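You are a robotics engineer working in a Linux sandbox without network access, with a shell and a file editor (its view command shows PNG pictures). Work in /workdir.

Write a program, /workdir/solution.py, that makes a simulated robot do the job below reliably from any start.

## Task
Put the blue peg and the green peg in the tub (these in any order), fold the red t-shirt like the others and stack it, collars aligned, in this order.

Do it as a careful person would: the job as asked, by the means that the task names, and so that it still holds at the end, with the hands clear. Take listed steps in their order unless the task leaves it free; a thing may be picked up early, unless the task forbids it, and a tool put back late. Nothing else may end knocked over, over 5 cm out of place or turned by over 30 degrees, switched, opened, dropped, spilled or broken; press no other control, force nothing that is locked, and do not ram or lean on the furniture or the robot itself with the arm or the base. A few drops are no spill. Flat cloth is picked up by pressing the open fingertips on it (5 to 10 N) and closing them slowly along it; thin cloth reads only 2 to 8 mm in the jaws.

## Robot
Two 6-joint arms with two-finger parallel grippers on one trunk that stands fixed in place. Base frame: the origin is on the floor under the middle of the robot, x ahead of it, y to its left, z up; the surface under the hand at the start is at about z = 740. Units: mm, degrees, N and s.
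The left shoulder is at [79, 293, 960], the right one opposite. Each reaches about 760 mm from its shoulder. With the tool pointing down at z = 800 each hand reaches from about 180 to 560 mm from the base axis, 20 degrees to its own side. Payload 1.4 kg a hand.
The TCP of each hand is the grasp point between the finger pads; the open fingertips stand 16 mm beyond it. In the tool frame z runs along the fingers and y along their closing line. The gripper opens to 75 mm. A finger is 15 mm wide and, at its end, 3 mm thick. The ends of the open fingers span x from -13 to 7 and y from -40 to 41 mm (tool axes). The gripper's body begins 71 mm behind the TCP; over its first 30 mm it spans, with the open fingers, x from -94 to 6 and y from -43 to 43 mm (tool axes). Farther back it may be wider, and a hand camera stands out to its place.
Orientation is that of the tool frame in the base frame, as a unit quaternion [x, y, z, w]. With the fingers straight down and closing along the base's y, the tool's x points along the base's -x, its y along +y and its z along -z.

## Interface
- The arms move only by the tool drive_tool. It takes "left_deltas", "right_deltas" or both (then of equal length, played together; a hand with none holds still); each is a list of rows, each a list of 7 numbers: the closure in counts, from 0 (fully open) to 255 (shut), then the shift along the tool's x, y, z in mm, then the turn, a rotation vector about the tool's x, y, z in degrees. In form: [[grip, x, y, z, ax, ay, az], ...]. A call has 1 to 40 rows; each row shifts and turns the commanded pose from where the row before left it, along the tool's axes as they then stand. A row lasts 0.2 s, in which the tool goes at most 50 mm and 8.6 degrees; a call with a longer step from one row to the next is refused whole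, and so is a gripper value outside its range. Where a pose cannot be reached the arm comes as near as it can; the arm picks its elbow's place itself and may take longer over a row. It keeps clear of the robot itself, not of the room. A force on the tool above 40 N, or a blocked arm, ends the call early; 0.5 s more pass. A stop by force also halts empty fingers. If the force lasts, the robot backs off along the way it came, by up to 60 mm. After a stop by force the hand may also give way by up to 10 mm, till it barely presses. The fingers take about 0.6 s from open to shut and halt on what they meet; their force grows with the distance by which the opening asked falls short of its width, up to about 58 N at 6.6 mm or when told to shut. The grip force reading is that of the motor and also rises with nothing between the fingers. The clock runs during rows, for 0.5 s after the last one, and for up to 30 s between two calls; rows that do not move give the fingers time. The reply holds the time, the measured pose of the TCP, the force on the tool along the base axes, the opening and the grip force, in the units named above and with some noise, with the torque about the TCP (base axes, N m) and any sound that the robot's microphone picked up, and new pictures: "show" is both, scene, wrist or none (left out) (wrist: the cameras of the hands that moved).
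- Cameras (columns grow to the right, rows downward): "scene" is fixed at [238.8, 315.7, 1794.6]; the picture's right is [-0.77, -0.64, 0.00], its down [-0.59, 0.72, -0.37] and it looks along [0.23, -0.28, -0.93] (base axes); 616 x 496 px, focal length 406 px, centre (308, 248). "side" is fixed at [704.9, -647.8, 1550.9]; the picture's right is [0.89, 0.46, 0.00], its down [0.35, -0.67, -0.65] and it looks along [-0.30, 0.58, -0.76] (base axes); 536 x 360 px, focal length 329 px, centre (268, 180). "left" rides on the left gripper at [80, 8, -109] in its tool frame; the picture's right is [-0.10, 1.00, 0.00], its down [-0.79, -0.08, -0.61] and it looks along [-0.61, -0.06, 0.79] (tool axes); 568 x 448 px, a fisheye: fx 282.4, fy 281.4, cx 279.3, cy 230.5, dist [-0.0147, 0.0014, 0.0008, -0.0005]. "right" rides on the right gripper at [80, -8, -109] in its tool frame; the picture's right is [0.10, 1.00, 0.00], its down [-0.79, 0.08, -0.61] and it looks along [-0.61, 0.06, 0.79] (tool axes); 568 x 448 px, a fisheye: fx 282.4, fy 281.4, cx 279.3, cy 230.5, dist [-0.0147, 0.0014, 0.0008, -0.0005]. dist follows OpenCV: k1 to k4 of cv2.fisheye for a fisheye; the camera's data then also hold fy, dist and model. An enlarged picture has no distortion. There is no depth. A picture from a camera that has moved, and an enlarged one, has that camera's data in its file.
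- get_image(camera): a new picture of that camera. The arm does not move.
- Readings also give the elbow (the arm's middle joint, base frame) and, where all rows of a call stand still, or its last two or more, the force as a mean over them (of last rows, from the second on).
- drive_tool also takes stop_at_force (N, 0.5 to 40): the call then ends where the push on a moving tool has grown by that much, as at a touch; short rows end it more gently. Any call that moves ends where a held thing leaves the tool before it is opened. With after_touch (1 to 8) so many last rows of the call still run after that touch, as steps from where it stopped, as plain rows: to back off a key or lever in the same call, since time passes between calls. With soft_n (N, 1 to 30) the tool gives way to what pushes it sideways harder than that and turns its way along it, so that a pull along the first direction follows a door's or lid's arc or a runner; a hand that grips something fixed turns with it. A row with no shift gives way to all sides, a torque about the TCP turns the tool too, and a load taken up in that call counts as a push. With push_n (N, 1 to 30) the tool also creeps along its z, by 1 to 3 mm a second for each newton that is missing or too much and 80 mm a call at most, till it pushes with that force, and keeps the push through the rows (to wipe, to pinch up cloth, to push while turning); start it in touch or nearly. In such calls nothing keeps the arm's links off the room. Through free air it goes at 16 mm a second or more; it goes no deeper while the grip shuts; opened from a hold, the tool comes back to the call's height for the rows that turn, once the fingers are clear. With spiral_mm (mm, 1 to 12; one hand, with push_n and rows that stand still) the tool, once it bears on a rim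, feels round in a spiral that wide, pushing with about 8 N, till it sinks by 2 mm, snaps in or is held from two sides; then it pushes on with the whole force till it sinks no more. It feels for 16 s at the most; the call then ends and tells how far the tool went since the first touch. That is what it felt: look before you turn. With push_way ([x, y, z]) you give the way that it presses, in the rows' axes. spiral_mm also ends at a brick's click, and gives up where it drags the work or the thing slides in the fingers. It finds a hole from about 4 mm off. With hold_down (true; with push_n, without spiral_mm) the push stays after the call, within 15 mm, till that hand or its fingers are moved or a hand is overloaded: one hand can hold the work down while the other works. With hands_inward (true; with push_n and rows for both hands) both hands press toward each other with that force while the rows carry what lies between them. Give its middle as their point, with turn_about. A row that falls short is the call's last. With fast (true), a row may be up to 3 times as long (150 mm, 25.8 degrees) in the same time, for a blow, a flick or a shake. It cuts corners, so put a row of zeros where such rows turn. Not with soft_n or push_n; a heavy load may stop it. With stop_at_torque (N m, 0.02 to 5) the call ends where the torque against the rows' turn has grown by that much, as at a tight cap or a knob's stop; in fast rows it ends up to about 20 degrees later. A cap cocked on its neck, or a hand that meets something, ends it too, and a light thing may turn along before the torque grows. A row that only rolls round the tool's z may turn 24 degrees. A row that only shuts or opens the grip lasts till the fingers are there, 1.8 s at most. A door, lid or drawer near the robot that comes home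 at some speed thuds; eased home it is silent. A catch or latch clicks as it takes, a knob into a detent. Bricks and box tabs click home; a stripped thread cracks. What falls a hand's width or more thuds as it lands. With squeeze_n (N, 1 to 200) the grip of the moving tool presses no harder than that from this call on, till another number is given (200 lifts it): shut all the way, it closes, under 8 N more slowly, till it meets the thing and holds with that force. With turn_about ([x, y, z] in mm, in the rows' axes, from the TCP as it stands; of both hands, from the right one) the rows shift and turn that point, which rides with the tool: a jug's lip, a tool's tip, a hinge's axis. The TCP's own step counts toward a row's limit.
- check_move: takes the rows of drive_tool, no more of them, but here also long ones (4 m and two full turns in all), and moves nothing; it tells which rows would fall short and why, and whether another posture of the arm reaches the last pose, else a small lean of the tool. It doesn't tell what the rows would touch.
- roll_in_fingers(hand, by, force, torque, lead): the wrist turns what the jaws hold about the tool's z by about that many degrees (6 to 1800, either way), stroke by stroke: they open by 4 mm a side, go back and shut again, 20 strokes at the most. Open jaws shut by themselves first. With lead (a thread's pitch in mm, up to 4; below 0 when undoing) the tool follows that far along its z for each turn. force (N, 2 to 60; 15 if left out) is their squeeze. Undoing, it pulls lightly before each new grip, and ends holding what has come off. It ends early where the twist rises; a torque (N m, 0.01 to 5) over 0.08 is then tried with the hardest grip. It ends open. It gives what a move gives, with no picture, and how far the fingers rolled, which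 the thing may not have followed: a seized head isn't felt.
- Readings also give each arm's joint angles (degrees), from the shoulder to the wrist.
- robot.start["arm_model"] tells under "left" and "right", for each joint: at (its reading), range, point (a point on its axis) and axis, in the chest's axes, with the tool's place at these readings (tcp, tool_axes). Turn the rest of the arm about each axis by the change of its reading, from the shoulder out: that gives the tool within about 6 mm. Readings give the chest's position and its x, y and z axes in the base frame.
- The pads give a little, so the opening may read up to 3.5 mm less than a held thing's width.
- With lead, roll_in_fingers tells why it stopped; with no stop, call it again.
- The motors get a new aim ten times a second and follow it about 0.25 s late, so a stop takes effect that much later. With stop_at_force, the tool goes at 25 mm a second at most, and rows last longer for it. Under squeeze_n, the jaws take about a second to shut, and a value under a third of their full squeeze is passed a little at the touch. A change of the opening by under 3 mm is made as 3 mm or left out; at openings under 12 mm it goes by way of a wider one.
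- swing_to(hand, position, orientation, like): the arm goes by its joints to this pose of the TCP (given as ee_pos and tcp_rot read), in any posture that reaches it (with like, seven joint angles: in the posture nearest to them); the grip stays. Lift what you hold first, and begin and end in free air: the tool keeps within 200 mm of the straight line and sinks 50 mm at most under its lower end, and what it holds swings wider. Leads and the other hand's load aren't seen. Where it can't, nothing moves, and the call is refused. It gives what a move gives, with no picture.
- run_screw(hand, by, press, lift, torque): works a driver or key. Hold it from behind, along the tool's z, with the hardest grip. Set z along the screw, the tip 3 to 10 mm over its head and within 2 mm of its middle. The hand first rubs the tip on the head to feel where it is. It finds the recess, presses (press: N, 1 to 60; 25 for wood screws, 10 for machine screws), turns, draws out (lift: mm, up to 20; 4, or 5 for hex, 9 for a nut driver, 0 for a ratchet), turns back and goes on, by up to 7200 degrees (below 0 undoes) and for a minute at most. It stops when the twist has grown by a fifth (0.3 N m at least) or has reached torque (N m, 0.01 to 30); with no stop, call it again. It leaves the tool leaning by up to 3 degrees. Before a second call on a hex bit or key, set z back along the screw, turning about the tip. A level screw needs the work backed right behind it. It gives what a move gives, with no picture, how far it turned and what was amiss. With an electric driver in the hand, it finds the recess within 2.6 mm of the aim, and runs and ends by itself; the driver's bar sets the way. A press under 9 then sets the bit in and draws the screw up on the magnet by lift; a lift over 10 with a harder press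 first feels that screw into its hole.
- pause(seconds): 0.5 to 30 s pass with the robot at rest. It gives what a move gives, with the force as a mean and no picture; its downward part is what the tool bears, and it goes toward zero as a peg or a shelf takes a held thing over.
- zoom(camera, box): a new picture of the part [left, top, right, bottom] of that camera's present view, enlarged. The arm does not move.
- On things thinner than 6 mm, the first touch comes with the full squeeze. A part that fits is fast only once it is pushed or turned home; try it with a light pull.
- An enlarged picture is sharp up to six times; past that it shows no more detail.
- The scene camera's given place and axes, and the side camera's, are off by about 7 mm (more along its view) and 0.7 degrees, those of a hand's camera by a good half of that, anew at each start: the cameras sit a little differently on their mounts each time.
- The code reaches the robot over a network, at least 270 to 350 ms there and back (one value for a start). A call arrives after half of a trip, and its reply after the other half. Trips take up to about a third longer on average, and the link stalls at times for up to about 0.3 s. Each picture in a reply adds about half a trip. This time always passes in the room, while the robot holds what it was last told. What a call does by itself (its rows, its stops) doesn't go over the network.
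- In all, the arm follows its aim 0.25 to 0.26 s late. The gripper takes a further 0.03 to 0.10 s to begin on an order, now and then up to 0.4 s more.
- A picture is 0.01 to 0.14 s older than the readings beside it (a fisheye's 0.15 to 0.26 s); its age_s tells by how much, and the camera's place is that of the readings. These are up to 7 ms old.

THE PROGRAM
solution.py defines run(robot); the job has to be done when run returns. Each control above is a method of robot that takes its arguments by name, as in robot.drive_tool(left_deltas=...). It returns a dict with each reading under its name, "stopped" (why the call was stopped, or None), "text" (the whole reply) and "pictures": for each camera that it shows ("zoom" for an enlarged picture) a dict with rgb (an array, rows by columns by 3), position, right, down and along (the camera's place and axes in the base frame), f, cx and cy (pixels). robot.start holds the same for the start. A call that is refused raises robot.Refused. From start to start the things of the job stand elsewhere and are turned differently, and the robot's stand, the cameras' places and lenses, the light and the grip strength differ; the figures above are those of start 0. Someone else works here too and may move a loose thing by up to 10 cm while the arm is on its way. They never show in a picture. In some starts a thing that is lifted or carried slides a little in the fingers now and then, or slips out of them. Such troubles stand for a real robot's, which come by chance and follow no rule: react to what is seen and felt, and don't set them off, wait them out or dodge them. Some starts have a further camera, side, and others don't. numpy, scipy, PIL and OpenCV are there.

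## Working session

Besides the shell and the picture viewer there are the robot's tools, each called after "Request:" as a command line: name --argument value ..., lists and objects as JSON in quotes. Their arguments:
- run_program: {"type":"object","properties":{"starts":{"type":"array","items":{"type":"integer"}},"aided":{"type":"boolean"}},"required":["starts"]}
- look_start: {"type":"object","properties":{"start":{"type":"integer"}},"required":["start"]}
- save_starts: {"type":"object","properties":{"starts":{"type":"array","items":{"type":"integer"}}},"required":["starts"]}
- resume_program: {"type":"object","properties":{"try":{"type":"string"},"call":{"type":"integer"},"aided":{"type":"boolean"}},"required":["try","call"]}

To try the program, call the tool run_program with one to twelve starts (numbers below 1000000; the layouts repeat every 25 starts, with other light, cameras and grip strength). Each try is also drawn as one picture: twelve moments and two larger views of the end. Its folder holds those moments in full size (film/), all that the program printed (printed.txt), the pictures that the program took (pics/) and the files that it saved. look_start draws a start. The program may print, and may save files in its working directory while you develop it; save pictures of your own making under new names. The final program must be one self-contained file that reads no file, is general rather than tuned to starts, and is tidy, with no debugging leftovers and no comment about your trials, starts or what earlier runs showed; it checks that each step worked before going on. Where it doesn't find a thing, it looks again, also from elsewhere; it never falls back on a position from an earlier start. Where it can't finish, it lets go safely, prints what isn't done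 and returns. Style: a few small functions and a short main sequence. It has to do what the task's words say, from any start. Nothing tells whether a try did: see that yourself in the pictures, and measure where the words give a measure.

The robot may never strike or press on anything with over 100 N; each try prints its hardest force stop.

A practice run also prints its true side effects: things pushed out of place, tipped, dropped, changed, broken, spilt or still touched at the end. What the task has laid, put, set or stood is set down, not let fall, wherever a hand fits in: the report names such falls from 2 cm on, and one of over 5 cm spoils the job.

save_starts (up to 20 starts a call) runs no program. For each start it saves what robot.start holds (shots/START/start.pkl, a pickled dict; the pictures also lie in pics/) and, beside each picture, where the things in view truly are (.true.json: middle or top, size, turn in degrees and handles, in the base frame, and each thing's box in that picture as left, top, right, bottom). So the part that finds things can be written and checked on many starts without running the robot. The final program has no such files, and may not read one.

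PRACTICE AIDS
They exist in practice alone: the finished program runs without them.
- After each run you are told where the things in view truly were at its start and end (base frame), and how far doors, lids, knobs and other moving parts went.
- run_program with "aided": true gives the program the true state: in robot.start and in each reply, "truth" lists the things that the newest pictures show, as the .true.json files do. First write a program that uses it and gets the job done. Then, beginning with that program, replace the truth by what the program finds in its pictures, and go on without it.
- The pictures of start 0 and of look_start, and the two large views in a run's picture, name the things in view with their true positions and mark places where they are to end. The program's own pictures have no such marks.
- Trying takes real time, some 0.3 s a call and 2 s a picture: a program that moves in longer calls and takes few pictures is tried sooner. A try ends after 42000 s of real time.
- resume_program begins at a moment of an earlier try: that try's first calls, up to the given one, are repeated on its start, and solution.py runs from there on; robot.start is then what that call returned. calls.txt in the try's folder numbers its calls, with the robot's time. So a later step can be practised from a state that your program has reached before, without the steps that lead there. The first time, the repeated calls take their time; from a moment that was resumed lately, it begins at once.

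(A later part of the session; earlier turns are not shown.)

```bash
cd /workdir/dev; cat cloth.py
```

```text
# ---------------------------------------------------------------- folding

COLLAR_X = 199.0
BITE = 42.0


class Shirt:
    """The red t-shirt: its measures when flat, and its frame and outline as last seen."""

    def __init__(self, rig):
        self.outline = red_outline(rig, MIDDLE, 400, CLOTH)
        self.frame, flat = flat_shirt(self.outline)
        u, v = flat[:, 0], np.abs(flat[:, 1])
        self.length = np.median(u[(u > 0.9 * u.max()) & (v < 120)])
        self.half = np.median(v[(u > 0.6 * self.length) & (u < 0.9 * self.length)])
        sleeve = np.c_[u, v][v > self.half + 15]
        self.cuff = sleeve[sleeve[:, 1].argmax()], sleeve[(sleeve @ [1, 0.3]).argmax()]
        say('SHIRT',self.frame.origin,round(self.frame.yaw,1),round(self.length),round(self.half),*self.cuff)

    def half_outline(self, side):
        """The outline in the shirt's frame, with v counted toward this side."""
        return self.frame.local(self.outline) * [1, side]

    def look(self, rig, marks):
        """See the shirt anew, knowing it by those parts of its outline that have kept their shape."""
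        self.outline = red_outline(rig, self.frame.world(self.length / 2, 0), 340, CLOTH + 2)
        self.frame = follow(self.frame, marks, self.outline)
        say('LOOK',self.frame.origin,round(self.frame.yaw,1),*[np.array([int(np.max(self.half_outline(s)[abs(self.half_outline(s)[:,0]-u)<4,1],initial=0)) for u in (35,100,160,220,280,340,400,425)]) for s in (1,-1)])


def red_outline(rig, centre, radius, height):
    rig.park()
    picture = rig.look(centre, radius)
    say_picture(rig,picture,centre,radius,height)
    return on_plane(picture, red_contour(picture), height)


def check_unmoved(picture, outline):
    seen = on_plane(picture, edge_pixels(picture), CLOTH + 2)
    seen = seen[np.linalg.norm(seen - picture["position"][:2], axis=1) < 280]
    say('unmoved',len(seen),len(seen) and round(np.median(cKDTree(outline).query(seen)[0]),1))
    if len(seen) > 100 and np.median(cKDTree(outline).query(seen)[0]) > 25:
        raise Trouble("the red t-shirt is not where it was seen")


def slide_into_reach(rig):
    """Draw the flat shirt along under the fingertips till both its ends can be worked on."""
    for _ in range(2):
        shirt = Shirt(rig)
        pull = COLLAR_X + abs(shirt.frame.yaw) - shirt.frame.origin[0]
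        if -12 < pull < 10:
            return shirt
        u, stage = 80 if pull < 0 else shirt.length - 50, {}
        for arm in rig.arms.values():
            place = shirt.frame.world(u, 115 * SIDE[arm.name])
            frame = arm.least_lean([at(place, TABLE + 60), at(place + [pull, 0], TABLE + 30)], 0)
            stage[arm] = jaws_at(place, np.zeros(2), frame, 50.0, CLOTH)
            rig.approach(arm, place)
        rig.together(raised(stage, 55))
        errors = rig.touch_down(stage)
        rig.move({arm: [dict(tip=key["tip"] + [pull, 0, errors[arm]], press=P['spress'], step=7), dict(rows=1),
                        dict(tip=key["tip"] + [pull, 0, 30], press=0.0, step=15)] for arm, key in stage.items()})
        rig.retreat(*stage)
    return Shirt(rig)


def jaws_at(inner, outward, frame, gap, floor, **more):
    """One fingertip on the floor at inner, the other one outward of it."""
    return dict(tip=at(inner + outward * gap / 2, floor + 7 * abs(frame[2, 0])), frame=frame, gap=gap, **more)


def raised(stage, height):
    return {arm: dict(key, tip=key["tip"] + height * UP) for arm, key in stage.items()}


def pinch_edges(rig, shirt, edges, depth=BITE, spare=20):
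    """Gather edges (arm: place, outward direction, tool axes) against the inner fingers. Gives the depth."""
    def stage(gap, **more):
        return {arm: jaws_at(edge - bite * outward, outward, frame, gap, floors[arm], **more)
                for arm, (edge, outward, frame) in edges.items()}

    for arm, (edge, _, _) in edges.items():
        rig.approach(arm, edge)
    for more in (0, 7, 13):
        bite, gap, floors = depth + more, depth + more + spare, dict.fromkeys(edges, TABLE + 2)
        pictures = rig.together(raised(stage(gap), 55), dict.fromkeys(edges, {}), show="wrist")["pictures"]
        for arm in edges:
            check_unmoved(mounted(pictures[arm.name], arm, arm.reading, arm.q), shirt.outline)
        floors = {arm: TABLE + 2 + error for arm, error in rig.touch_down(stage(gap)).items()}
        rig.together(*[stage(gap * share, press=2.0) for share in np.linspace(7 / 8, 0, 8)],
                     stage(SHUT, rows=2), stage(SHUT, press=0.0))
        if all(arm.width > 1.2 for arm in edges):
            return bite
        say('MISSED')
        rig.move({arm: [dict(gap=30.0, rows=2), dict(tip=arm.goal["tip"] + 30 * UP)] for arm in edges})
    raise Trouble("the cloth would not be pinched")


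def turn_over(rig, arm, end, frame, rise, wipe):
    """Carry a pinched edge along an arc, let it go and stroke it flat."""
    start, keys = arm.goal, []
    for share in np.linspace(0.1, 1, 10):
        key = blend(start, dict(start, tip=end, frame=frame), (1 - np.cos(np.pi * share)) / 2)
        keys.append(dict(key, tip=key["tip"] + UP * rise * np.sin(np.pi * share), step=25))
    rig.move({arm: keys})
    let_go(rig, {arm: wipe})


def let_go(rig, wipes):
    routes = {}
    for arm, wipe in wipes.items():
        end = arm.goal["tip"] + wipe
        back = unit(arm.base - end[:2])
        routes[arm] = [dict(gap=26.0, rows=2), dict(rows=2), dict(tip=end, step=12),
                       dict(tip=end + at(10 * back, 25), step=15), dict(tip=end + at(30 * back, 55))]
    rig.move(routes)
    rig.retreat(*wipes)


def nearer_arm(rig, *places):
    return min(rig.arms.values(), key=lambda arm: max(np.linalg.norm(place - arm.base) for place in places))


def fold_hem(rig, shirt, side, crease):
    """Turn the lower part of one side in."""
    outline = shirt.half_outline(side)
    outline = outline[outline[:, 0] > 0.55 * shirt.length]
    corner = outline[(outline @ [0.6, 1.0]).argmax()]

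    def edge_point(distance):
        ring = outline[np.abs(np.linalg.norm(outline - corner, axis=1) - distance) < 4]
        return ring[(ring @ [-1, 0.3]).argmax()]

    yaw = shirt.frame.yaw + side * np.clip(0.6 * bearing(edge_point(15) - edge_point(65)), -5, 20)
    edge, outward = shirt.frame.world(*edge_point(P['back']) * [1, side]), along(yaw + 90 * side)
    end = at(shirt.frame.world(shirt.length - P['back'], (2 * crease - shirt.half + BITE - P['more']) * side), CLOTH + 12)
    wipe = at(P['wipe'] * along(shirt.frame.yaw - side * P['wdir']), P['wrise'])
    arm = nearer_arm(rig, edge, (end + wipe)[:2])
    first = arm.least_lean([at(edge - BITE * outward, CLOTH), at(edge, CLOTH + 50)], yaw)
    last = arm.least_lean([end + wipe, end + 40 * UP], shirt.frame.yaw - 10 * side,
                          least=int(np.degrees(np.arccos(-first[2, 2]))))
    say('hem',arm.name,first[:,2],last[:,2])
    pinch_edges(rig, shirt, {arm: (edge, outward, first)})
    turn_over(rig, arm, end, last, P['rise'], wipe)


def fold_sleeve(rig, shirt, side, crease):
    """Lay a sleeve over onto the back, which turns the upper part of that side in."""
    arm, outline = rig.left if side > 0 else rig.right, shirt.half_outline(side)
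    upper, lower = shirt.cuff
    middle, turn = upper + P['share'] * (lower - upper), bearing(lower - upper)
    edge = shirt.frame.world(*(middle + outline[outline[:, 1].argmax()] - upper) * [1, side])
    before, after = shirt.frame.yaw + side * turn, shirt.frame.yaw - side * turn
    bite = pinch_edges(rig, shirt, {arm: (edge, along(before + 90 * side), attitude(before))}, P['sbite'])
    u, v = middle - bite * along(turn + 90)
    short = P['short1'] if shirt.half_outline(-side)[:, 1].max() > shirt.half else P['short2']
    end = at(shirt.frame.world(u, (2 * crease - v + short) * side), CLOTH + 14)
    wipe = at(P['swipe'] * along(after - 90 * side), 4)
    last = arm.least_lean([end + 70 * UP, end + wipe], after, bearing(end[:2] - arm.base))
    turn_over(rig, arm, end, last, 0.85 * (v - crease), wipe)


def fold_side(rig, shirt, side, crease):
    """Fold one side in along the line v = crease."""
    marks = shirt.frame.local(shirt.outline)[shirt.half_outline(side)[:, 1] < 55][::2]
    for _ in range(6):
        u, v = shirt.half_outline(side).T
        try:
            if v[u > 0.8 * shirt.length].max() > crease + 30:
                fold_hem(rig, shirt, side, crease)
            elif v.max() > crease + 70:
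                fold_sleeve(rig, shirt, side, crease)
            else:
                return
        except Trouble as trouble:
            let_go_safely(rig, trouble)
        shirt.look(rig, marks)
    raise Trouble("a side of the red t-shirt is not folded in")


def fold_collar(rig, shirt):
    """Lift the strip by its shoulders and lay its upper half over the lower one."""
    frame, grips = shirt.frame, {}
    for arm in rig.arms.values():
        u, v = shirt.half_outline(SIDE[arm.name]).T
        across = v[(u > 35) & (u < 60)].max() - P['margin']
        grips[arm] = u[np.abs(v - across) < 4].min(), across
        rig.approach(arm, frame.world(100, 230 * SIDE[arm.name]))
    shoulders = np.mean([u for u, _ in grips.values()])
    say('shoulders',np.array(list(grips.values())).ravel())

    def axes(arm, pitch, roll=0.0, toe=0.0):
        return attitude(frame.yaw - (90 + toe) * SIDE[arm.name], pitch, roll * SIDE[arm.name])

    def stage(u, height, pitch, roll=0.0):
        return {arm: dict(tip=at(frame.world(u + edge - shoulders, (v + P['spread']) * SIDE[arm.name]), TABLE + height),
                          frame=axes(arm, pitch, roll), step=25) for arm, (edge, v) in grips.items()}

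    rig.together(stage(60, 100, 24))
    held = shoulders + pinch_edges(rig, shirt, {
        arm: (frame.world(u, v * SIDE[arm.name]), -along(frame.yaw - P['toe'] * SIDE[arm.name]), axes(arm, 24, toe=P['toe']))
        for arm, (u, v) in grips.items()}, P['cbite'], 14)
    rig.together(stage(held, 60, 24), stage(held - 10, P['h'], 30))
    picture = rig.look(frame.world(280, 0), 220)
    u, v = frame.local(on_plane(picture, red_contour(picture), CLOTH)).T
    crease, radius = u[np.abs(v) < 50].max() - shirt.length / 2, shirt.length / 2 - held + P['over']
    say('crease',crease)
    way = []
    for angle in np.linspace(0.2, np.pi / 2, 7):
        slack = 1 - P['slack'] * np.sin(2 * angle)
        way.append(stage(crease + slack * radius * np.sin(angle), 30 + slack * (radius - 22) * np.cos(angle),
                         30 - 4 * angle, P['croll'] * angle / 1.57))
    rig.together(*way[:4],show='wrist'); side_view(rig,frame.world(150,0),200)
    rig.together(*way[4:],show='wrist')
    let_go(rig, dict.fromkeys(grips, at(P['cwipe'] * frame.axes[0], 0)))
    return frame.world(crease + shirt.length / 4, 0)


# ---------------------------------------------------------------- stacking

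PILE_TOP = TABLE + 42
HAND_CAMERA, CAMERA_LEAST_X, CAMERA_LEAST_Z = np.array([80.0, 0.0, -109.0]), 190.0, 895.0
SCOOP_TILT, SCOOP_GAP = 66, 50.0


def squared(outline, yaw):
    """Middle frame and size of a roughly rectangular outline, headed near yaw."""
    hull = cv2.approxPolyDP(cv2.convexHull(outline.astype(np.float32)), 2, True)[:, 0]
    edges = (np.roll(hull, 1, 0) - hull) @ [1, 1j]
    turn = np.degrees(np.angle(np.sum(np.abs(edges) ** 2 * np.exp(4j * np.angle(edges))))) / 4
    return boxed(outline, yaw + wrap(turn - yaw, 90))


def yellow_outline(picture, centre=np.array([330.0, 0.0]), radius=650):
    rgb, places = top_view(picture, centre, radius, PILE_TOP - 8, 2.0)
    strength = yellowness(dict(rgb=rgb)) * (rgb.max(2) > 45) * (np.abs(places[..., 0] - 350) < 230)
    level = (cv2.blur(strength, (45, 45)).max() + np.median(strength[strength > 0])) / 2
    found = contours(cv2.morphologyEx((strength > level).astype(np.uint8), cv2.MORPH_OPEN, np.ones((3, 3))))
    if found and area(found[0]) * 4 > 10000:
        return places[tuple(found[0].astype(int).T[::-1])]
    return None


def view_from_above(rig, place):
    arm, tip = rig.right, at(place, 990)
    rig.approach(arm, place)
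    frame = arm.least_lean([tip], -90, bearing(place - arm.base))
    picture = rig.peek(arm, dict(tip=tip, frame=frame, gap=OPEN))
    rig.park(arm)
    return picture


def find_pile(rig):
    """Frame at the middle of the top folded shirt, headed toward its collar, and its size."""
    place = centroid(rig.find(yellow_outline, "the pile"))
    outline = yellow_outline(view_from_above(rig, place), place, 260)
    if outline is None:
        raise Trouble("the pile is not where it was seen")
    pile, size = boxed(outline, mirror_axis(outline).yaw)
    if pile.local(centroid(outline))[0] > 2:
        pile = Frame(pile.origin, wrap(pile.yaw + 180))
    say('PILE hand',pile.origin,round(pile.yaw,1),size,pile.local(centroid(outline)))
    seen = yellow_outline(rig.look(pile.origin, 220), pile.origin, 200)
    if seen is not None:
        pile = Frame(follow(pile, pile.local(outline), seen).origin, pile.yaw)
    say('PILE',pile.origin)
    return pile, size + 8


def side_hold(arm, packet, u, v, splay, floor, tilt, gap=SHUT, back=0.0, rear=0.0, **more):
    """Fingers pointing in from the packet's side, the lower one at (u, v) on the floor, or back from there."""
    outward, angle, spread = packet.yaw + 90 * SIDE[arm.name] + splay, np.radians(tilt), max(gap, 10) / 2
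    place = packet.world(u, v * SIDE[arm.name]) + along(outward) * (back / np.cos(np.radians(splay)) - spread * np.cos(angle))
    frame = spin(at(along(outward), 0) * np.radians(rear * SIDE[arm.name])) @ leaning(wrap(outward + 90, 180), outward + 180, tilt)
    return dict(tip=at(place, floor + (3 + spread) * np.sin(angle)), gap=gap, frame=frame, **more)


def plan_landing(rig, pile, v):
    """The best hold, and the place nearest to the pile, at which the left hand can lay the packet."""
    arm = rig.left

    def cost(choice):
        return np.sum(((np.array(choice) - [P['g'], 8, 0, 0]) / [6, 8, 16, 25]) ** 2)

    for u, ahead, aside, splay in sorted(product(range(P['g'] - 10, 135, 5), range(-2, 30, 5), range(0, 90, 8),
                                                 range(-30, 50, 10)), key=cost):
        target = Frame(pile.world(ahead, aside), pile.yaw)
        low, high = (side_hold(arm, target, u, v, splay, PILE_TOP + height, P['ltilt'], rear=rear)
                     for height, rear in ((8, 0), (P['low'], P['rear'])))
        if within_reach(arm, high, low):
            say('PLAN',u,ahead,aside,splay)
            return target, u, splay
    raise Trouble("the left hand cannot reach the pile")


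def within_reach(arm, *keys):
    def clear(key):
        tcp, axes = arm.chain(arm.inverse(key["tip"], key["frame"])[0])[:2]
        x, _, z = tcp + axes @ HAND_CAMERA
        return x > CAMERA_LEAST_X or z > CAMERA_LEAST_Z

    return all(arm.reaches(key["tip"], key["frame"], elbow=24) and clear(key) for key in keys)


def scoop_up(rig, hold):
    """Slide the lower fingers under the packet's sides and shut the jaws."""
    def stage(height, back, gap=SCOOP_GAP, **more):
        return {arm: hold(arm, floors[arm] + height, SCOOP_TILT, gap=gap, back=back, **more) for arm in floors}

    floors, outside = dict.fromkeys(rig.arms.values(), TABLE), P['depth'] + 24
    for arm, key in stage(0, outside + 120).items():
        rig.approach(arm, key["tip"][:2] + [50, 0])
    rig.together(stage(90, outside))
    floors = {arm: TABLE + error for arm, error in rig.touch_down(stage(0, outside)).items()}
    rig.together(stage(10, outside, press=0.0), stage(1, outside - 4, step=4), stage(1, 0, step=7), stage(1, 0))
    rig.together(stage(1, 0, SHUT, rows=6), stage(1, 0, SHUT, rows=3), squeeze_n=25)
    check_packet_held(rig)


def check_packet_held(rig):
    if min(arm.width for arm in rig.arms.values()) < 2:
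        raise Trouble("the folded t-shirt is not in both hands")


def lay_off(rig, arm, hold):
    """Open a side hold, and draw the fingers out sideways."""
    opened = hold(gap=26.0, rows=3)
    rig.move({arm: [hold(step=6), opened, dict(rows=2),
                    dict(tip=opened["tip"] + [0, 52 * SIDE[arm.name], 10], step=10)]}, squeeze_n=200, show='wrist')


def stack(rig, packet, width, pile):
    """Carry the packet in both hands, and lay it on the pile backward, which draws its hanging collar end out."""
    left, right, v = rig.left, rig.right, width / 2 - P['depth']
    target, u, splay = plan_landing(rig, pile, v)
    goal = Frame(pile.world(pile.local(target.origin)[0], 0), pile.yaw)
    first_splay = np.clip(splay, -20, 25)

    def holds(frame, floor, sag, share=1.0, rear=0.0, **more):
        def right_hold(tilt, out=0, **more):
            return side_hold(right, frame, u, v - 2 * sag + out, P['rsplay'], floor, tilt, rear=rear * P['rshare'] * tilt / 50, **more)

        tilt = next((tilt for tilt in range(int(58 - 8 * share), 0, -3)
                     if within_reach(right, right_hold(tilt), right_hold(tilt, 55 * (sag < 2)))), 0)
        return {right: right_hold(tilt, **more), left: side_hold(left, frame, u, v, first_splay + (splay - first_splay) * share,
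                                                         floor, SCOOP_TILT + (P['ltilt'] - SCOOP_TILT) * share, rear=rear, **more)}

    def between(a, b, share):
        return Frame(a.origin + (b.origin - a.origin) * share, a.yaw + (b.yaw - a.yaw) * share)

    high, rear, sag = PILE_TOP + P['H'], P['rear'], P['sag']
    overs = (Frame(target.world(ahead, aside), target.yaw)
             for ahead in range(P['sweep'], 0, -10) for aside in range(0, ahead + 30, 5))
    over = next((frame for frame in overs if within_reach(left, holds(frame, high, 0, rear=rear)[left])), target)
    say('PLAN over',target.local(over.origin),[round(np.degrees(np.arccos(-holds(f,PILE_TOP+h,g,rear=r)[right]['frame'][2,2]))) for f,h,g,r in ((over,P['H'],sag,rear),(target,P['low'],sag,rear),(target,8,1,0))])
    scoop_up(rig, lambda arm, *more, **named: side_hold(arm, packet, u, v, first_splay if arm is left else P['rsplay'], *more, **named))
    rig.together(holds(Frame(packet.world(0, -sag), packet.yaw), TABLE + 120, sag, 0, step=12),
                 *[holds(between(packet, over, share), high, sag, share, rear * share, step=25)
                   for share in (0.25, 0.5, 0.75, 1)], show='wrist'); side_view(rig,pile.world(110,0),220)
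    check_packet_held(rig)
    rig.together(holds(between(over, target, 0.1), high - 25, sag, rear=rear, step=12),
                 holds(between(over, target, 0.75), PILE_TOP + P['low'] + 5, sag, rear=rear, step=10),
                 holds(target, PILE_TOP + P['low'], sag, rear=rear, step=10), show='wrist'); side_view(rig,pile.world(110,0),220)
    rig.together(holds(target, PILE_TOP + 22, max(2, sag / 3), rear=rear / 3, step=6))
    errors = {arm: arm.shortfall()[2] for arm in (left, right)}
    rig.together({arm: holds(target, PILE_TOP + 8 + errors[arm], P['loose'], step=6)[arm] for arm in errors}, show='wrist')
    for arm, frame in ((left, target), (right, goal)):
        lay_off(rig, arm, lambda **more: holds(frame, PILE_TOP + 8 + errors[arm], P['loose'], **more)[arm])
    rig.retreat(left, right)


def find_packet(rig, place, yaw):
    """Frame at the middle of the folded shirt's crease, and its width where it is to be held."""
    outline = red_outline(rig, place, 240, TABLE + 14)
    box, size = squared(outline, yaw)
    u, v = box.local(outline).T
    crease = np.percentile(u[(u < 0) & (np.abs(v) < 60)], 30)
    beside = np.abs(u - crease - 90) < 45
    left, right = np.median(v[beside & (v > 0)]), np.median(v[beside & (v < 0)])
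    say('PACKET',box.origin,round(box.yaw,1),size,'fill',round(area(outline)/size.prod(),2),'sides',round(left),round(right)); dump(rig,'packet')
    return Frame(box.world(crease, (left + right) / 2), box.yaw), left - right


def check_stacked(rig, pile, size):
    picture = view_from_above(rig, pile.origin)
    outline = on_plane(picture, red_contour(picture), PILE_TOP + 12)
    say_picture(rig,picture,pile.origin,200,PILE_TOP+12)
    local = pile.local(outline)
    say('RESULT',local.min(0)+size/2,local.max(0)-size/2,round(squared(outline,pile.yaw)[0].yaw-pile.yaw,1))
    if np.abs(np.r_[local.min(0) + size / 2, local.max(0) - size / 2]).max() > 25:
        raise Trouble("the red t-shirt does not lie square on the pile")


def fold_and_stack(rig):
    _, size = find_pile(rig)
    shirt = slide_into_reach(rig)
    first = -1 if shirt.frame.world(shirt.length, 0)[1] > 0 else 1
    for side in (first, -first):
        fold_side(rig, shirt, side, size[1] / 2)
    truth(rig,'strip')
    place = fold_collar(rig, shirt)
    pile, _ = find_pile(rig); truth(rig,'packet')
    packet, width = find_packet(rig, place, shirt.frame.yaw)
    stack(rig, packet, width, Frame(pile.world(-size[0] / 2, P['side']), pile.yaw))
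    check_stacked(rig, pile, size)
```

```bash
cd /workdir/dev; cat pegs.py; cat dbg.py; cat e16.py; cat e14.py; cat mk.sh sum.sh sheet.py
```

```text
# ---------------------------------------------------------------- pegs

PEG_LENGTH, PEG_HEIGHT = 82.0, 15.0
TUB_SIZE, TUB_RIM, TUB_FLOOR = np.array([130.0, 100.0]), TABLE + 50, TABLE + 4
CARRY = TUB_RIM + 30
PEG_GAP, PEG_SQUEEZE = 50.0, 15
RELAY = np.array([400.0, 0.0])


def tint(picture, colour):
    r, g, b = channels(picture)
    own, other = (b, g) if colour == "blue" else (g, b)
    return (own - np.maximum(r, other)) / own


def covered(picture, measure, level, place):
    """Whether there is cloth of a colour round a place."""
    return np.mean(measure(dict(rgb=top_view(picture, place, 40, TABLE + 10, 2.0)[0])) > level) > 0.1


def find_peg(picture, colour, centre=MIDDLE, radius=650):
    """Frame along the peg of this colour, or None."""
    rgb, places = top_view(picture, centre, radius + 50, TABLE + PEG_HEIGHT / 2, 1.5)
    strength, best = tint(dict(rgb=rgb), colour), (2.2, None)
    for level in (0.35, 0.25, 0.17, 0.1, 0.0, -0.2):
        _, labels, stats, _ = cv2.connectedComponentsWithStats((strength > level).astype(np.uint8))
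        for label in np.flatnonzero((stats[:, 4] > 200) & (stats[:, 2:4].max(1) < 75)):
            blob = (labels == label).astype(np.uint8)
            ring = cv2.dilate(blob, np.ones((15, 15))) - cv2.dilate(blob, np.ones((7, 7)))
            own, around = np.percentile(strength[blob > 0], 80), np.percentile(strength[ring > 0], 80)
            points = places[blob > 0]
            frame, size = boxed(points, bearing(np.linalg.svd(points - points.mean(0), full_matrices=False)[2][0]))
            misfit = abs(size[0] - PEG_LENGTH) / 8 + abs(size[1] - 26) / 12 + max(0, 0.3 - own + around) * 8
            near = np.linalg.norm(frame.origin - centre) < radius and 150 < frame.origin[0] < 850
            if misfit < best[0] and own > 0.08 and near and not covered(picture, yellowness, 0.28, frame.origin):
                best = misfit, frame
    return best[1]


def find_tub(picture, centre=MIDDLE, radius=550):
    """Frame along the tub, known by its bright rim, or None."""
    rgb, places = top_view(picture, centre, radius + 90, TUB_RIM, 2.0)
    light = np.log(cv2.GaussianBlur(rgb.astype(np.float32), (0, 0), 0.7).min(2) + 10)
    seen = cv2.erode((rgb.max(2) > 12).astype(np.uint8), np.ones((7, 7)))
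    slopes = np.dstack(np.gradient(light)) * seen[..., None]
    slopes = (slopes / (np.linalg.norm(slopes, axis=2, keepdims=True) + 0.03)).astype(np.float32)
    grid = np.dstack(np.mgrid[-90:91:2, -90:91:2])
    best = 0.38, None
    for yaw in range(-180, 0, 3):
        corner = np.abs(Frame([0, 0], yaw).local(grid)) - TUB_SIZE / 2 + 20
        outside = np.linalg.norm(np.maximum(corner, 0), axis=2) + np.minimum(corner.max(2), 0) - 20
        rim = np.exp(-((outside + 1.5) / 3) ** 2) + 0.7 / (1 + np.exp(np.clip(outside, -30, 30)))
        pattern = np.dstack(np.gradient(rim)).astype(np.float32)
        match = cv2.matchTemplate(slopes, pattern, cv2.TM_CCORR) / np.linalg.norm(pattern, axis=2).sum()
        row, column = np.unravel_index(match.argmax(), match.shape)
        if match[row, column] > best[0]:
            best = match[row, column], Frame(places[row + 45, column + 45], yaw)
    say('tub',best[0])
    return best[1]


def same_place(a, b):
    return np.linalg.norm(a.origin - b.origin) < 15 and abs(wrap(a.yaw - b.yaw, 180)) < 15


def low_tip(xy, floor, frame, gap):
    """The fingertips' place at which the lower one just clears the floor."""
    return at(xy, floor + 2 + gap / 2 * abs(frame[2, 1]) + 8 * abs(frame[2, 0]))


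def grip_axes(arm, xy, yaw, spare=0):
    """Tool axes for working at a place or a little beyond it, with the jaws closing across a direction."""
    heading = bearing(xy - arm.base)
    tips = [at(xy, TABLE), at(xy + spare * along(heading), CARRY + 10)]
    return arm.least_lean(tips, heading + wrap(yaw - heading, 180), heading)


def check_held(arm):
    if arm.width < 6:
        raise Trouble("the peg is not in the jaws")


def take_peg(rig, arm, colour, peg):
    """Grip a peg across its middle and lift it. Gives its axis in the tool's frame."""
    rig.approach(arm, peg.origin)
    for _ in range(4):
        frame, expected = grip_axes(arm, peg.origin, peg.yaw), peg
        picture = rig.peek(arm, dict(tip=at(peg.origin, TABLE) - 85 * frame[:, 2], frame=frame, gap=PEG_GAP))
        peg = find_peg(picture, colour, peg.origin, 130)
        if peg is None:
            raise Trouble(f"the {colour} peg is not where it was seen")
        say('peg',colour,peg.origin,round(peg.yaw),'was',expected.origin,round(expected.yaw))
        if same_place(peg, expected):
            break
    frame = grip_axes(arm, peg.origin, peg.yaw)
    floor = TABLE + rig.touch_down({arm: dict(tip=low_tip(peg.origin, TABLE, frame, PEG_GAP), frame=frame)})[arm]
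    floor += 8 if covered(picture, redness, 0.24, peg.origin) else 0
    place = peg.origin + arm.shortfall()[:2] / 2
    rig.move({arm: [dict(tip=low_tip(place, floor, frame, PEG_GAP), press=0.0, rows=2),
                    dict(tip=low_tip(place, floor, frame, 22), gap=SHUT, rows=4), dict(rows=3)]}, squeeze_n=PEG_SQUEEZE)
    rig.move({arm: [dict(tip=at(peg.origin, CARRY), step=20)]})
    check_held(arm)
    return frame.T @ at(along(peg.yaw), 0)


def set_down(rig, arm, tip, frame):
    """Lower the held peg from above this place, let it go and rise again."""
    rig.move({arm: [dict(tip=at(tip, CARRY), frame=frame, step=30), dict(rows=1), dict(tip=tip + 14 * UP, step=12)]})
    check_held(arm)
    rig.move({arm: [dict(tip=tip + arm.shortfall(), step=6), dict(rows=1), dict(gap=34.0, rows=2), dict(rows=2)]})
    rig.move({arm: [dict(tip=at(tip, CARRY), step=15)]}, squeeze_n=200)


def pass_across(rig, colour, peg):
    """With the left hand, lay a peg where the right one can take it."""
    arm = rig.left
    take_peg(rig, arm, colour, peg)
    frame = spin(UP * np.radians(bearing(RELAY - arm.base) - bearing(peg.origin - arm.base))) @ arm.goal["frame"]
    set_down(rig, arm, low_tip(RELAY, CLOTH + 4, frame, 34), frame)
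    rig.retreat(arm)


def tub_pose(arm, tub, floor, axis):
    """The lowest pose of the hand at which peg and fingers fit into the tub's opening."""
    fingers = np.array([[x, y * (20 + back / 4), -back] for back in range(0, 90, 5)
                        for x, y in product((7, -13 - 0.93 * back), (-1, 1))])
    peg = np.array([axis * end * PEG_LENGTH / 2 + [0, side, 0] for end, side in product((-1, 1), (-12, 12))])
    poses = []
    for turn, spare in product((0, -12, 12, -25, 25), (0, 12, 25)):
        try:
            frame = grip_axes(arm, tub.origin, tub.yaw + turn, spare)
        except Trouble:
            continue
        points = np.r_[peg, fingers] @ frame.T
        for height in np.arange(floor + 5 - points[:, 2].min(), TUB_RIM, 2):
            box, size = boxed(points[height + points[:, 2] < TUB_RIM + 4, :2], tub.yaw)
            if (size < TUB_SIZE - 24).all():
                if arm.reaches(at(tub.origin - box.origin, CARRY + 20), frame, elbow=28):
                    poses.append((at(tub.origin - box.origin, height), frame))
                break
    if not poses:
        raise Trouble("the hand does not fit into the tub")
    return min(poses, key=lambda pose: pose[0][2])


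def lies_in(tub, picture, colour):
    rgb, places = top_view(picture, tub.origin, 80, TUB_FLOOR + PEG_HEIGHT, 1.0)
    inside = (np.abs(tub.local(places)) < TUB_SIZE / 2).all(2) & (rgb.max(2) > 40)
    say('in tub',np.count_nonzero((tint(dict(rgb=rgb), colour) > 0.15) & inside))
    return np.count_nonzero((tint(dict(rgb=rgb), colour) > 0.15) & inside) > 200


def put_in_tub(rig, colour, peg, tub, floor):
    """With the right hand, lay a peg in the tub. Tells whether it is seen there."""
    arm = rig.right
    axis = take_peg(rig, arm, colour, peg)
    heading = bearing(tub.origin - arm.base)
    rig.move({arm: [dict(tip=at(arm.base + 400 * along(heading), CARRY + 30), frame=attitude(heading))]}, step=30)
    for _ in range(4):
        (tip, frame), expected = tub_pose(arm, tub, floor, axis), tub
        picture = rig.peek(arm, dict(tip=at(tip, CARRY + 20), frame=frame, step=30))
        check_held(arm)
        tub = find_tub(picture, tub.origin, 130) or find_tub(rig.look(tub.origin, 250), tub.origin, 150) or tub
        say('TUB',tub.origin,tub.yaw,'was',expected.origin,expected.yaw,'tip',tip,frame[:,2])
        if same_place(tub, expected):
            break
    set_down(rig, arm, *tub_pose(arm, tub, floor, axis))
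    picture = rig.peek(arm, dict(tip=arm.way_up()))
    rig.park(arm)
    return lies_in(tub, picture, colour)


def stow_peg(rig, colour, floor):
    for _ in range(7):
        try:
            peg = rig.find(lambda picture: find_peg(picture, colour), f"the {colour} peg")
            tub = rig.find(find_tub, "the tub")
            if (np.abs(tub.local(peg.origin)) < TUB_SIZE / 2 + 5).all():
                return
            if peg.origin[1] > 0 and np.linalg.norm(peg.origin - rig.right.base) > 520:
                pass_across(rig, colour, peg)
            elif put_in_tub(rig, colour, peg, tub, floor):
                return
        except Trouble as trouble:
            let_go_safely(rig, trouble)
    raise Trouble(f"the {colour} peg is not in the tub")


def let_go_safely(rig, trouble):
    """Set down whatever the hands still hold, open them and park the arms."""
    print("trouble:", trouble)
    say('TROUBLE',trouble)
    busy = [arm for arm in rig.arms.values() if arm not in rig.parked]
    holding = [arm for arm in busy if arm.goal["gap"] == SHUT and arm.width > 1.2]
    if holding:
        with suppress(Trouble):
            rig.move({arm: [dict(tip=at(arm.goal["tip"], TABLE + 10), press=0.0, step=10)] for arm in holding},
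                     stop_at_force=14)
    for arm in busy:
        with suppress(Trouble):
            rig.move({arm: [dict(gap=34.0, press=0.0, rows=3), dict(rows=2)]}, squeeze_n=200)
        for height in range(int(arm.goal["tip"][2]) + 20, int(CARRY) + 20, 20):
            with suppress(Trouble):
                rig.move({arm: [dict(tip=at(arm.goal["tip"], height))]})
        with suppress(Trouble):
            rig.move({arm: [dict(tip=arm.way_up())]})
    rig.park()

# ---- development helpers
import os,time,pickle,sys
np.set_printoptions(precision=1,suppress=True,linewidth=200)
T0=time.time()
def say(*a):
    with open('log.txt','a') as f: print(f'[{time.time()-T0:5.0f}]',*a,file=f)
_move=Rig.move
def _logged(self,routes,step=35.0,**o):
    f=sys._getframe(1)
    while f.f_code.co_name in ('together','peek'): f=f.f_back
    tag=f.f_code.co_name
    try: return _move(self,routes,step,**o)
    finally:
        r=self.reply
        odd=[l for l in r['text'].split('\n') if not l.startswith(('time_s','left_','right_','chest','left joints','right joints'))]
        if odd: say('TEXT',odd)
        for arm in routes:
            tip,fr=arm.pose()
            if hasattr(arm,'aim'):
              with open('lag.txt','a') as f: print(arm.name[0],round(tip[2]),arm.goal['press'],*np.degrees(np.r_[arm.q,np.radians(arm.lead),arm.aim-arm.q]).round(2),*(arm.reading[0]-arm.chain(arm.q)[0]).round(1),tag,file=f)
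            say(f"{r['time_s']:6.1f}",tag,arm.name[0],'goal',arm.goal['tip'],'off',tip-arm.goal['tip'],'rot',np.degrees(turn_between(arm.goal['frame'],fr)),'F',np.array(r[arm.name+'_wrist_force']),'w',arm.width,r['stopped'] or '')
Rig.move=_logged
SIDECAM={}
def side_view(rig,c,rad,name=None):
    if 'p' not in SIDECAM:
        try: SIDECAM['p']=rig.robot.start['pictures'].get('side') or rig.robot.get_image(camera='side')['pictures']['side']
        except Exception: SIDECAM['p']=rig.scene
    p=SIDECAM['p'];px=project(p,np.array([at(np.array(c[:2])+rad*along(a),z) for a in range(0,360,30) for z in (740,740+rad/2)]))
    size=np.array(p['rgb'].shape[1::-1]);box=np.r_[np.clip(px.min(0),0,size-20),np.clip(px.max(0),20,size)]
    return rig.robot.zoom(camera='scene' if p is rig.scene else 'side',box=[int(b) for b in box])['pictures']['zoom']
def ortho(p,z,c,rad,name,s=1.0):
    xs=np.arange(c[0]+rad,c[0]-rad,-s);ys=np.arange(c[1]+rad,c[1]-rad,-s)
    X=np.stack([*np.meshgrid(xs,ys,indexing='ij'),np.full((len(xs),len(ys)),z)],-1);uv=project(p,X).astype(np.float32)
    im=cv2.remap(np.ascontiguousarray(p['rgb'][:,:,::-1]),uv[...,0],uv[...,1],cv2.INTER_LINEAR)
    for x in range(0,1000,50):
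        for y in range(-1000,1000,50): cv2.circle(im,(int((ys[0]-y)/s),int((xs[0]-x)/s)),1,(255,255,0) if x%100 or y%100 else (0,255,255),-1)
    cv2.imwrite(name+'.png',im)
COUNT=[0]
def say_picture(rig,p,c,rad,z):
    rad=min(rad,290) if rad>250 else 170; name='o%02d'%COUNT[0] if rad>250 else ('final' if z>780 else 'packet'); COUNT[0]+=1
    ortho(p,z,c,rad,name,rad/300); dump(rig,name)
def dump(rig,name,**extra):
    st=dict(scene_error=rig.scene_error.tolist(),arms={n:(a.joint_error.tolist(),a.camera_error.tolist(),a.command[0].tolist(),a.command[1].tolist(),float(a.goal['gap'])) for n,a in rig.arms.items()},parked=[a.name for a in rig.parked],t=rig.reply['time_s'],**extra)
    with open('state_'+name+'.txt','w') as f: f.write(repr(st))
def restore(rig,st):
    rig.scene_error=np.array(st['scene_error'])
    for n,a in rig.arms.items():
        j,t,p,R,g=st['arms'][n];a.joint_error=np.array(j);a.camera_error=np.array(t);a.restart((np.array(p),np.array(R)),g)
    rig.parked={rig.arms[n] for n in st['parked']};rig.reply=rig.robot.start

TRUE={}
def truth(rig,tag):
    r=rig.robot.get_image(camera='scene'); TRUE.update({t['name']:t for t in r.get('truth') or []})
    if tag=='start' or 'red t-shirt' not in TRUE: return
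    t=TRUE['red t-shirt']; y=TRUE.get('folded yellow t-shirt'); c=np.array(t.get('own_corners',t['corners'])); nk=np.array(t['neck']); m=np.array(t['centre'])
    f=Frame(y['centre'][:2],wrap(y['yaw']+90,180)) if tag=='final' and y else Frame(m[:2],0); z=782 if tag=='final' else 740
    I=lambda p:' '.join('(%d %d %d)'%(*f.local(q[:2]),q[2]-z) for q in np.atleast_2d(p))
    say('TRUTH',tag,'top',t['top_z']-z,'mid',I(m),'neck',I(nk),'hem',I(c[:2]),'slv',I(c[2:]),{k:v for k,v in t.items() if k not in('name','centre','corners','own_corners','neck','top_z','box','lies_open')} or '')
def start_no(): return int(os.getcwd().split('start')[-1].split('_')[0])

def run(robot):
    import traceback
    try: experiment(robot)
    except Exception: say('FAILED',traceback.format_exc()[-700:])
DEBUG=False

P=dict(spress=3.,back=50,more=-3,wipe=45,wdir=90,wrise=8,rise=55,short1=8,short2=-6,margin=15,spread=6,h=275,over=40,croll=-10,toe=10,
       depth=37,ltilt=74,H=125,low=35,sag=10,sweep=80,loose=1,side=-6,g=100,rear=25,rshare=.6,rsplay=-20,share=0.3,sbite=42,swipe=55,cbite=34,slack=0.15,cwipe=0)
VARIANTS={0:dict(),
 1:dict(slack=.05,g=90,rear=20,sag=4,back=58),
 2:dict(slack=.28,g=110,rear=30,sweep=60),
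 3:dict(sbite=36,swipe=50,g=90,rsplay=-30,back=42),
 4:dict(slack=.05,margin=24,g=110,rear=30,sag=4),
 5:dict(rsplay=0,margin=24,g=90,sweep=100,wrise=14),
 6:dict(sbite=36,swipe=50,slack=.05,back=58),
 7:dict(slack=.28,margin=24,sag=4,rsplay=0),
 8:dict(slack=.05,back=42,rshare=0,sag=16),
 9:dict(sbite=36,swipe=50,margin=24,g=110,rear=30,rsplay=-30),
 10:dict(slack=.28,g=90,rear=15,back=42),
 12:dict(slack=.15,sag=4,sweep=60)}
def experiment(robot):
    rig=Rig(robot); P.update(VARIANTS[start_no()%25]); say(VARIANTS[start_no()%25])
    say('fit',calibrate(rig)); dump(rig,'cal'); truth(rig,'start')
    try: fold_and_stack(rig)
    finally: side_view(rig,[320,-410],220); truth(rig,'final')

P=dict(spress=3.,back=75,more=-5,wipe=45,wdir=90,wrise=10,rise=55,short=15,margin=13,spread=8,h=275,over=24,croll=-10,
       d=5,depth=37,ltilt=74,H=100,sag=13,ahead=20,stretch=1)
VARIANTS=[{},dict(over=34,d=10),dict(sag=19,ahead=0),dict(over=18,d=0,ahead=40)]
def experiment(robot):
    rig=Rig(robot); P.update(VARIANTS[start_no()//25%len(VARIANTS)]); say(VARIANTS[start_no()//25%len(VARIANTS)])
    say('fit',calibrate(rig)); dump(rig,'cal')
    try:
        stow_peg(rig,'blue',TUB_FLOOR); stow_peg(rig,'green',TUB_FLOOR+12)
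    except Trouble as t: say('PEGFAIL',t)
    try: fold_and_stack(rig)
    finally: side_view(rig,[320,-410],220)
#!/bin/bash
cd /workdir/dev; cat core.py "$@" > ../solution.py; python3 -m py_compile ../solution.py; date
#!/bin/bash
cd /workdir/runs; L=$(ls | tail -1 | cut -c1-3); for d in $(ls -d ${1:-$L}_* | sort -t t -k3 -n); do echo "== ${d#*start} $(head -1 $d/log.txt | cut -c9- | tr -d "' {}")"; grep -E "TROUBLE|PEGFAIL|Trouble:|Error|PACKET|PLAN|RESULT|MISSED${2:+|$2}" $d/log.txt | sed 's/^\[[ 0-9]*\]//' | cut -c1-160; grep LOOK $d/log.txt | tail -1 | cut -c13-; done
import sys,glob,cv2,numpy as np,os
# sheet.py cols width glob...   (globs relative to /workdir/runs; 'L' = last run number)
cols=int(sys.argv[1]);W=int(sys.argv[2]);last=sorted(os.listdir('/workdir/runs'))[-1][:3]
fs=[]
for g in sys.argv[3:]:
    g,*sl=g.split('@');f=sorted(glob.glob('/workdir/runs/'+(last+g[1:] if g[0]=='L' else g)))
    fs+=eval('f['+sl[0]+']') if sl else f
I=[cv2.imread(f) for f in fs];H=int(W*np.median([i.shape[0]/i.shape[1] for i in I]));O=[]
for f,i in zip(fs,I):
    s=min(W/i.shape[1],H/i.shape[0]);i=cv2.resize(i,None,fx=s,fy=s,interpolation=cv2.INTER_AREA)[:H,:W]
    i=cv2.copyMakeBorder(i,0,H-i.shape[0],0,W-i.shape[1],0);cv2.putText(i,f.split('runs/')[1].replace('pics/','').replace('_start','s')[:-4],(3,14),0,.5,(0,255,255),1);O.append(i)
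while len(O)%cols:O.append(O[0]*0)
cv2.imwrite('/workdir/m0.png',np.vstack([np.hstack(O[k:k+cols]) for k in range(0,len(O),cols)]));print(len(fs))
```

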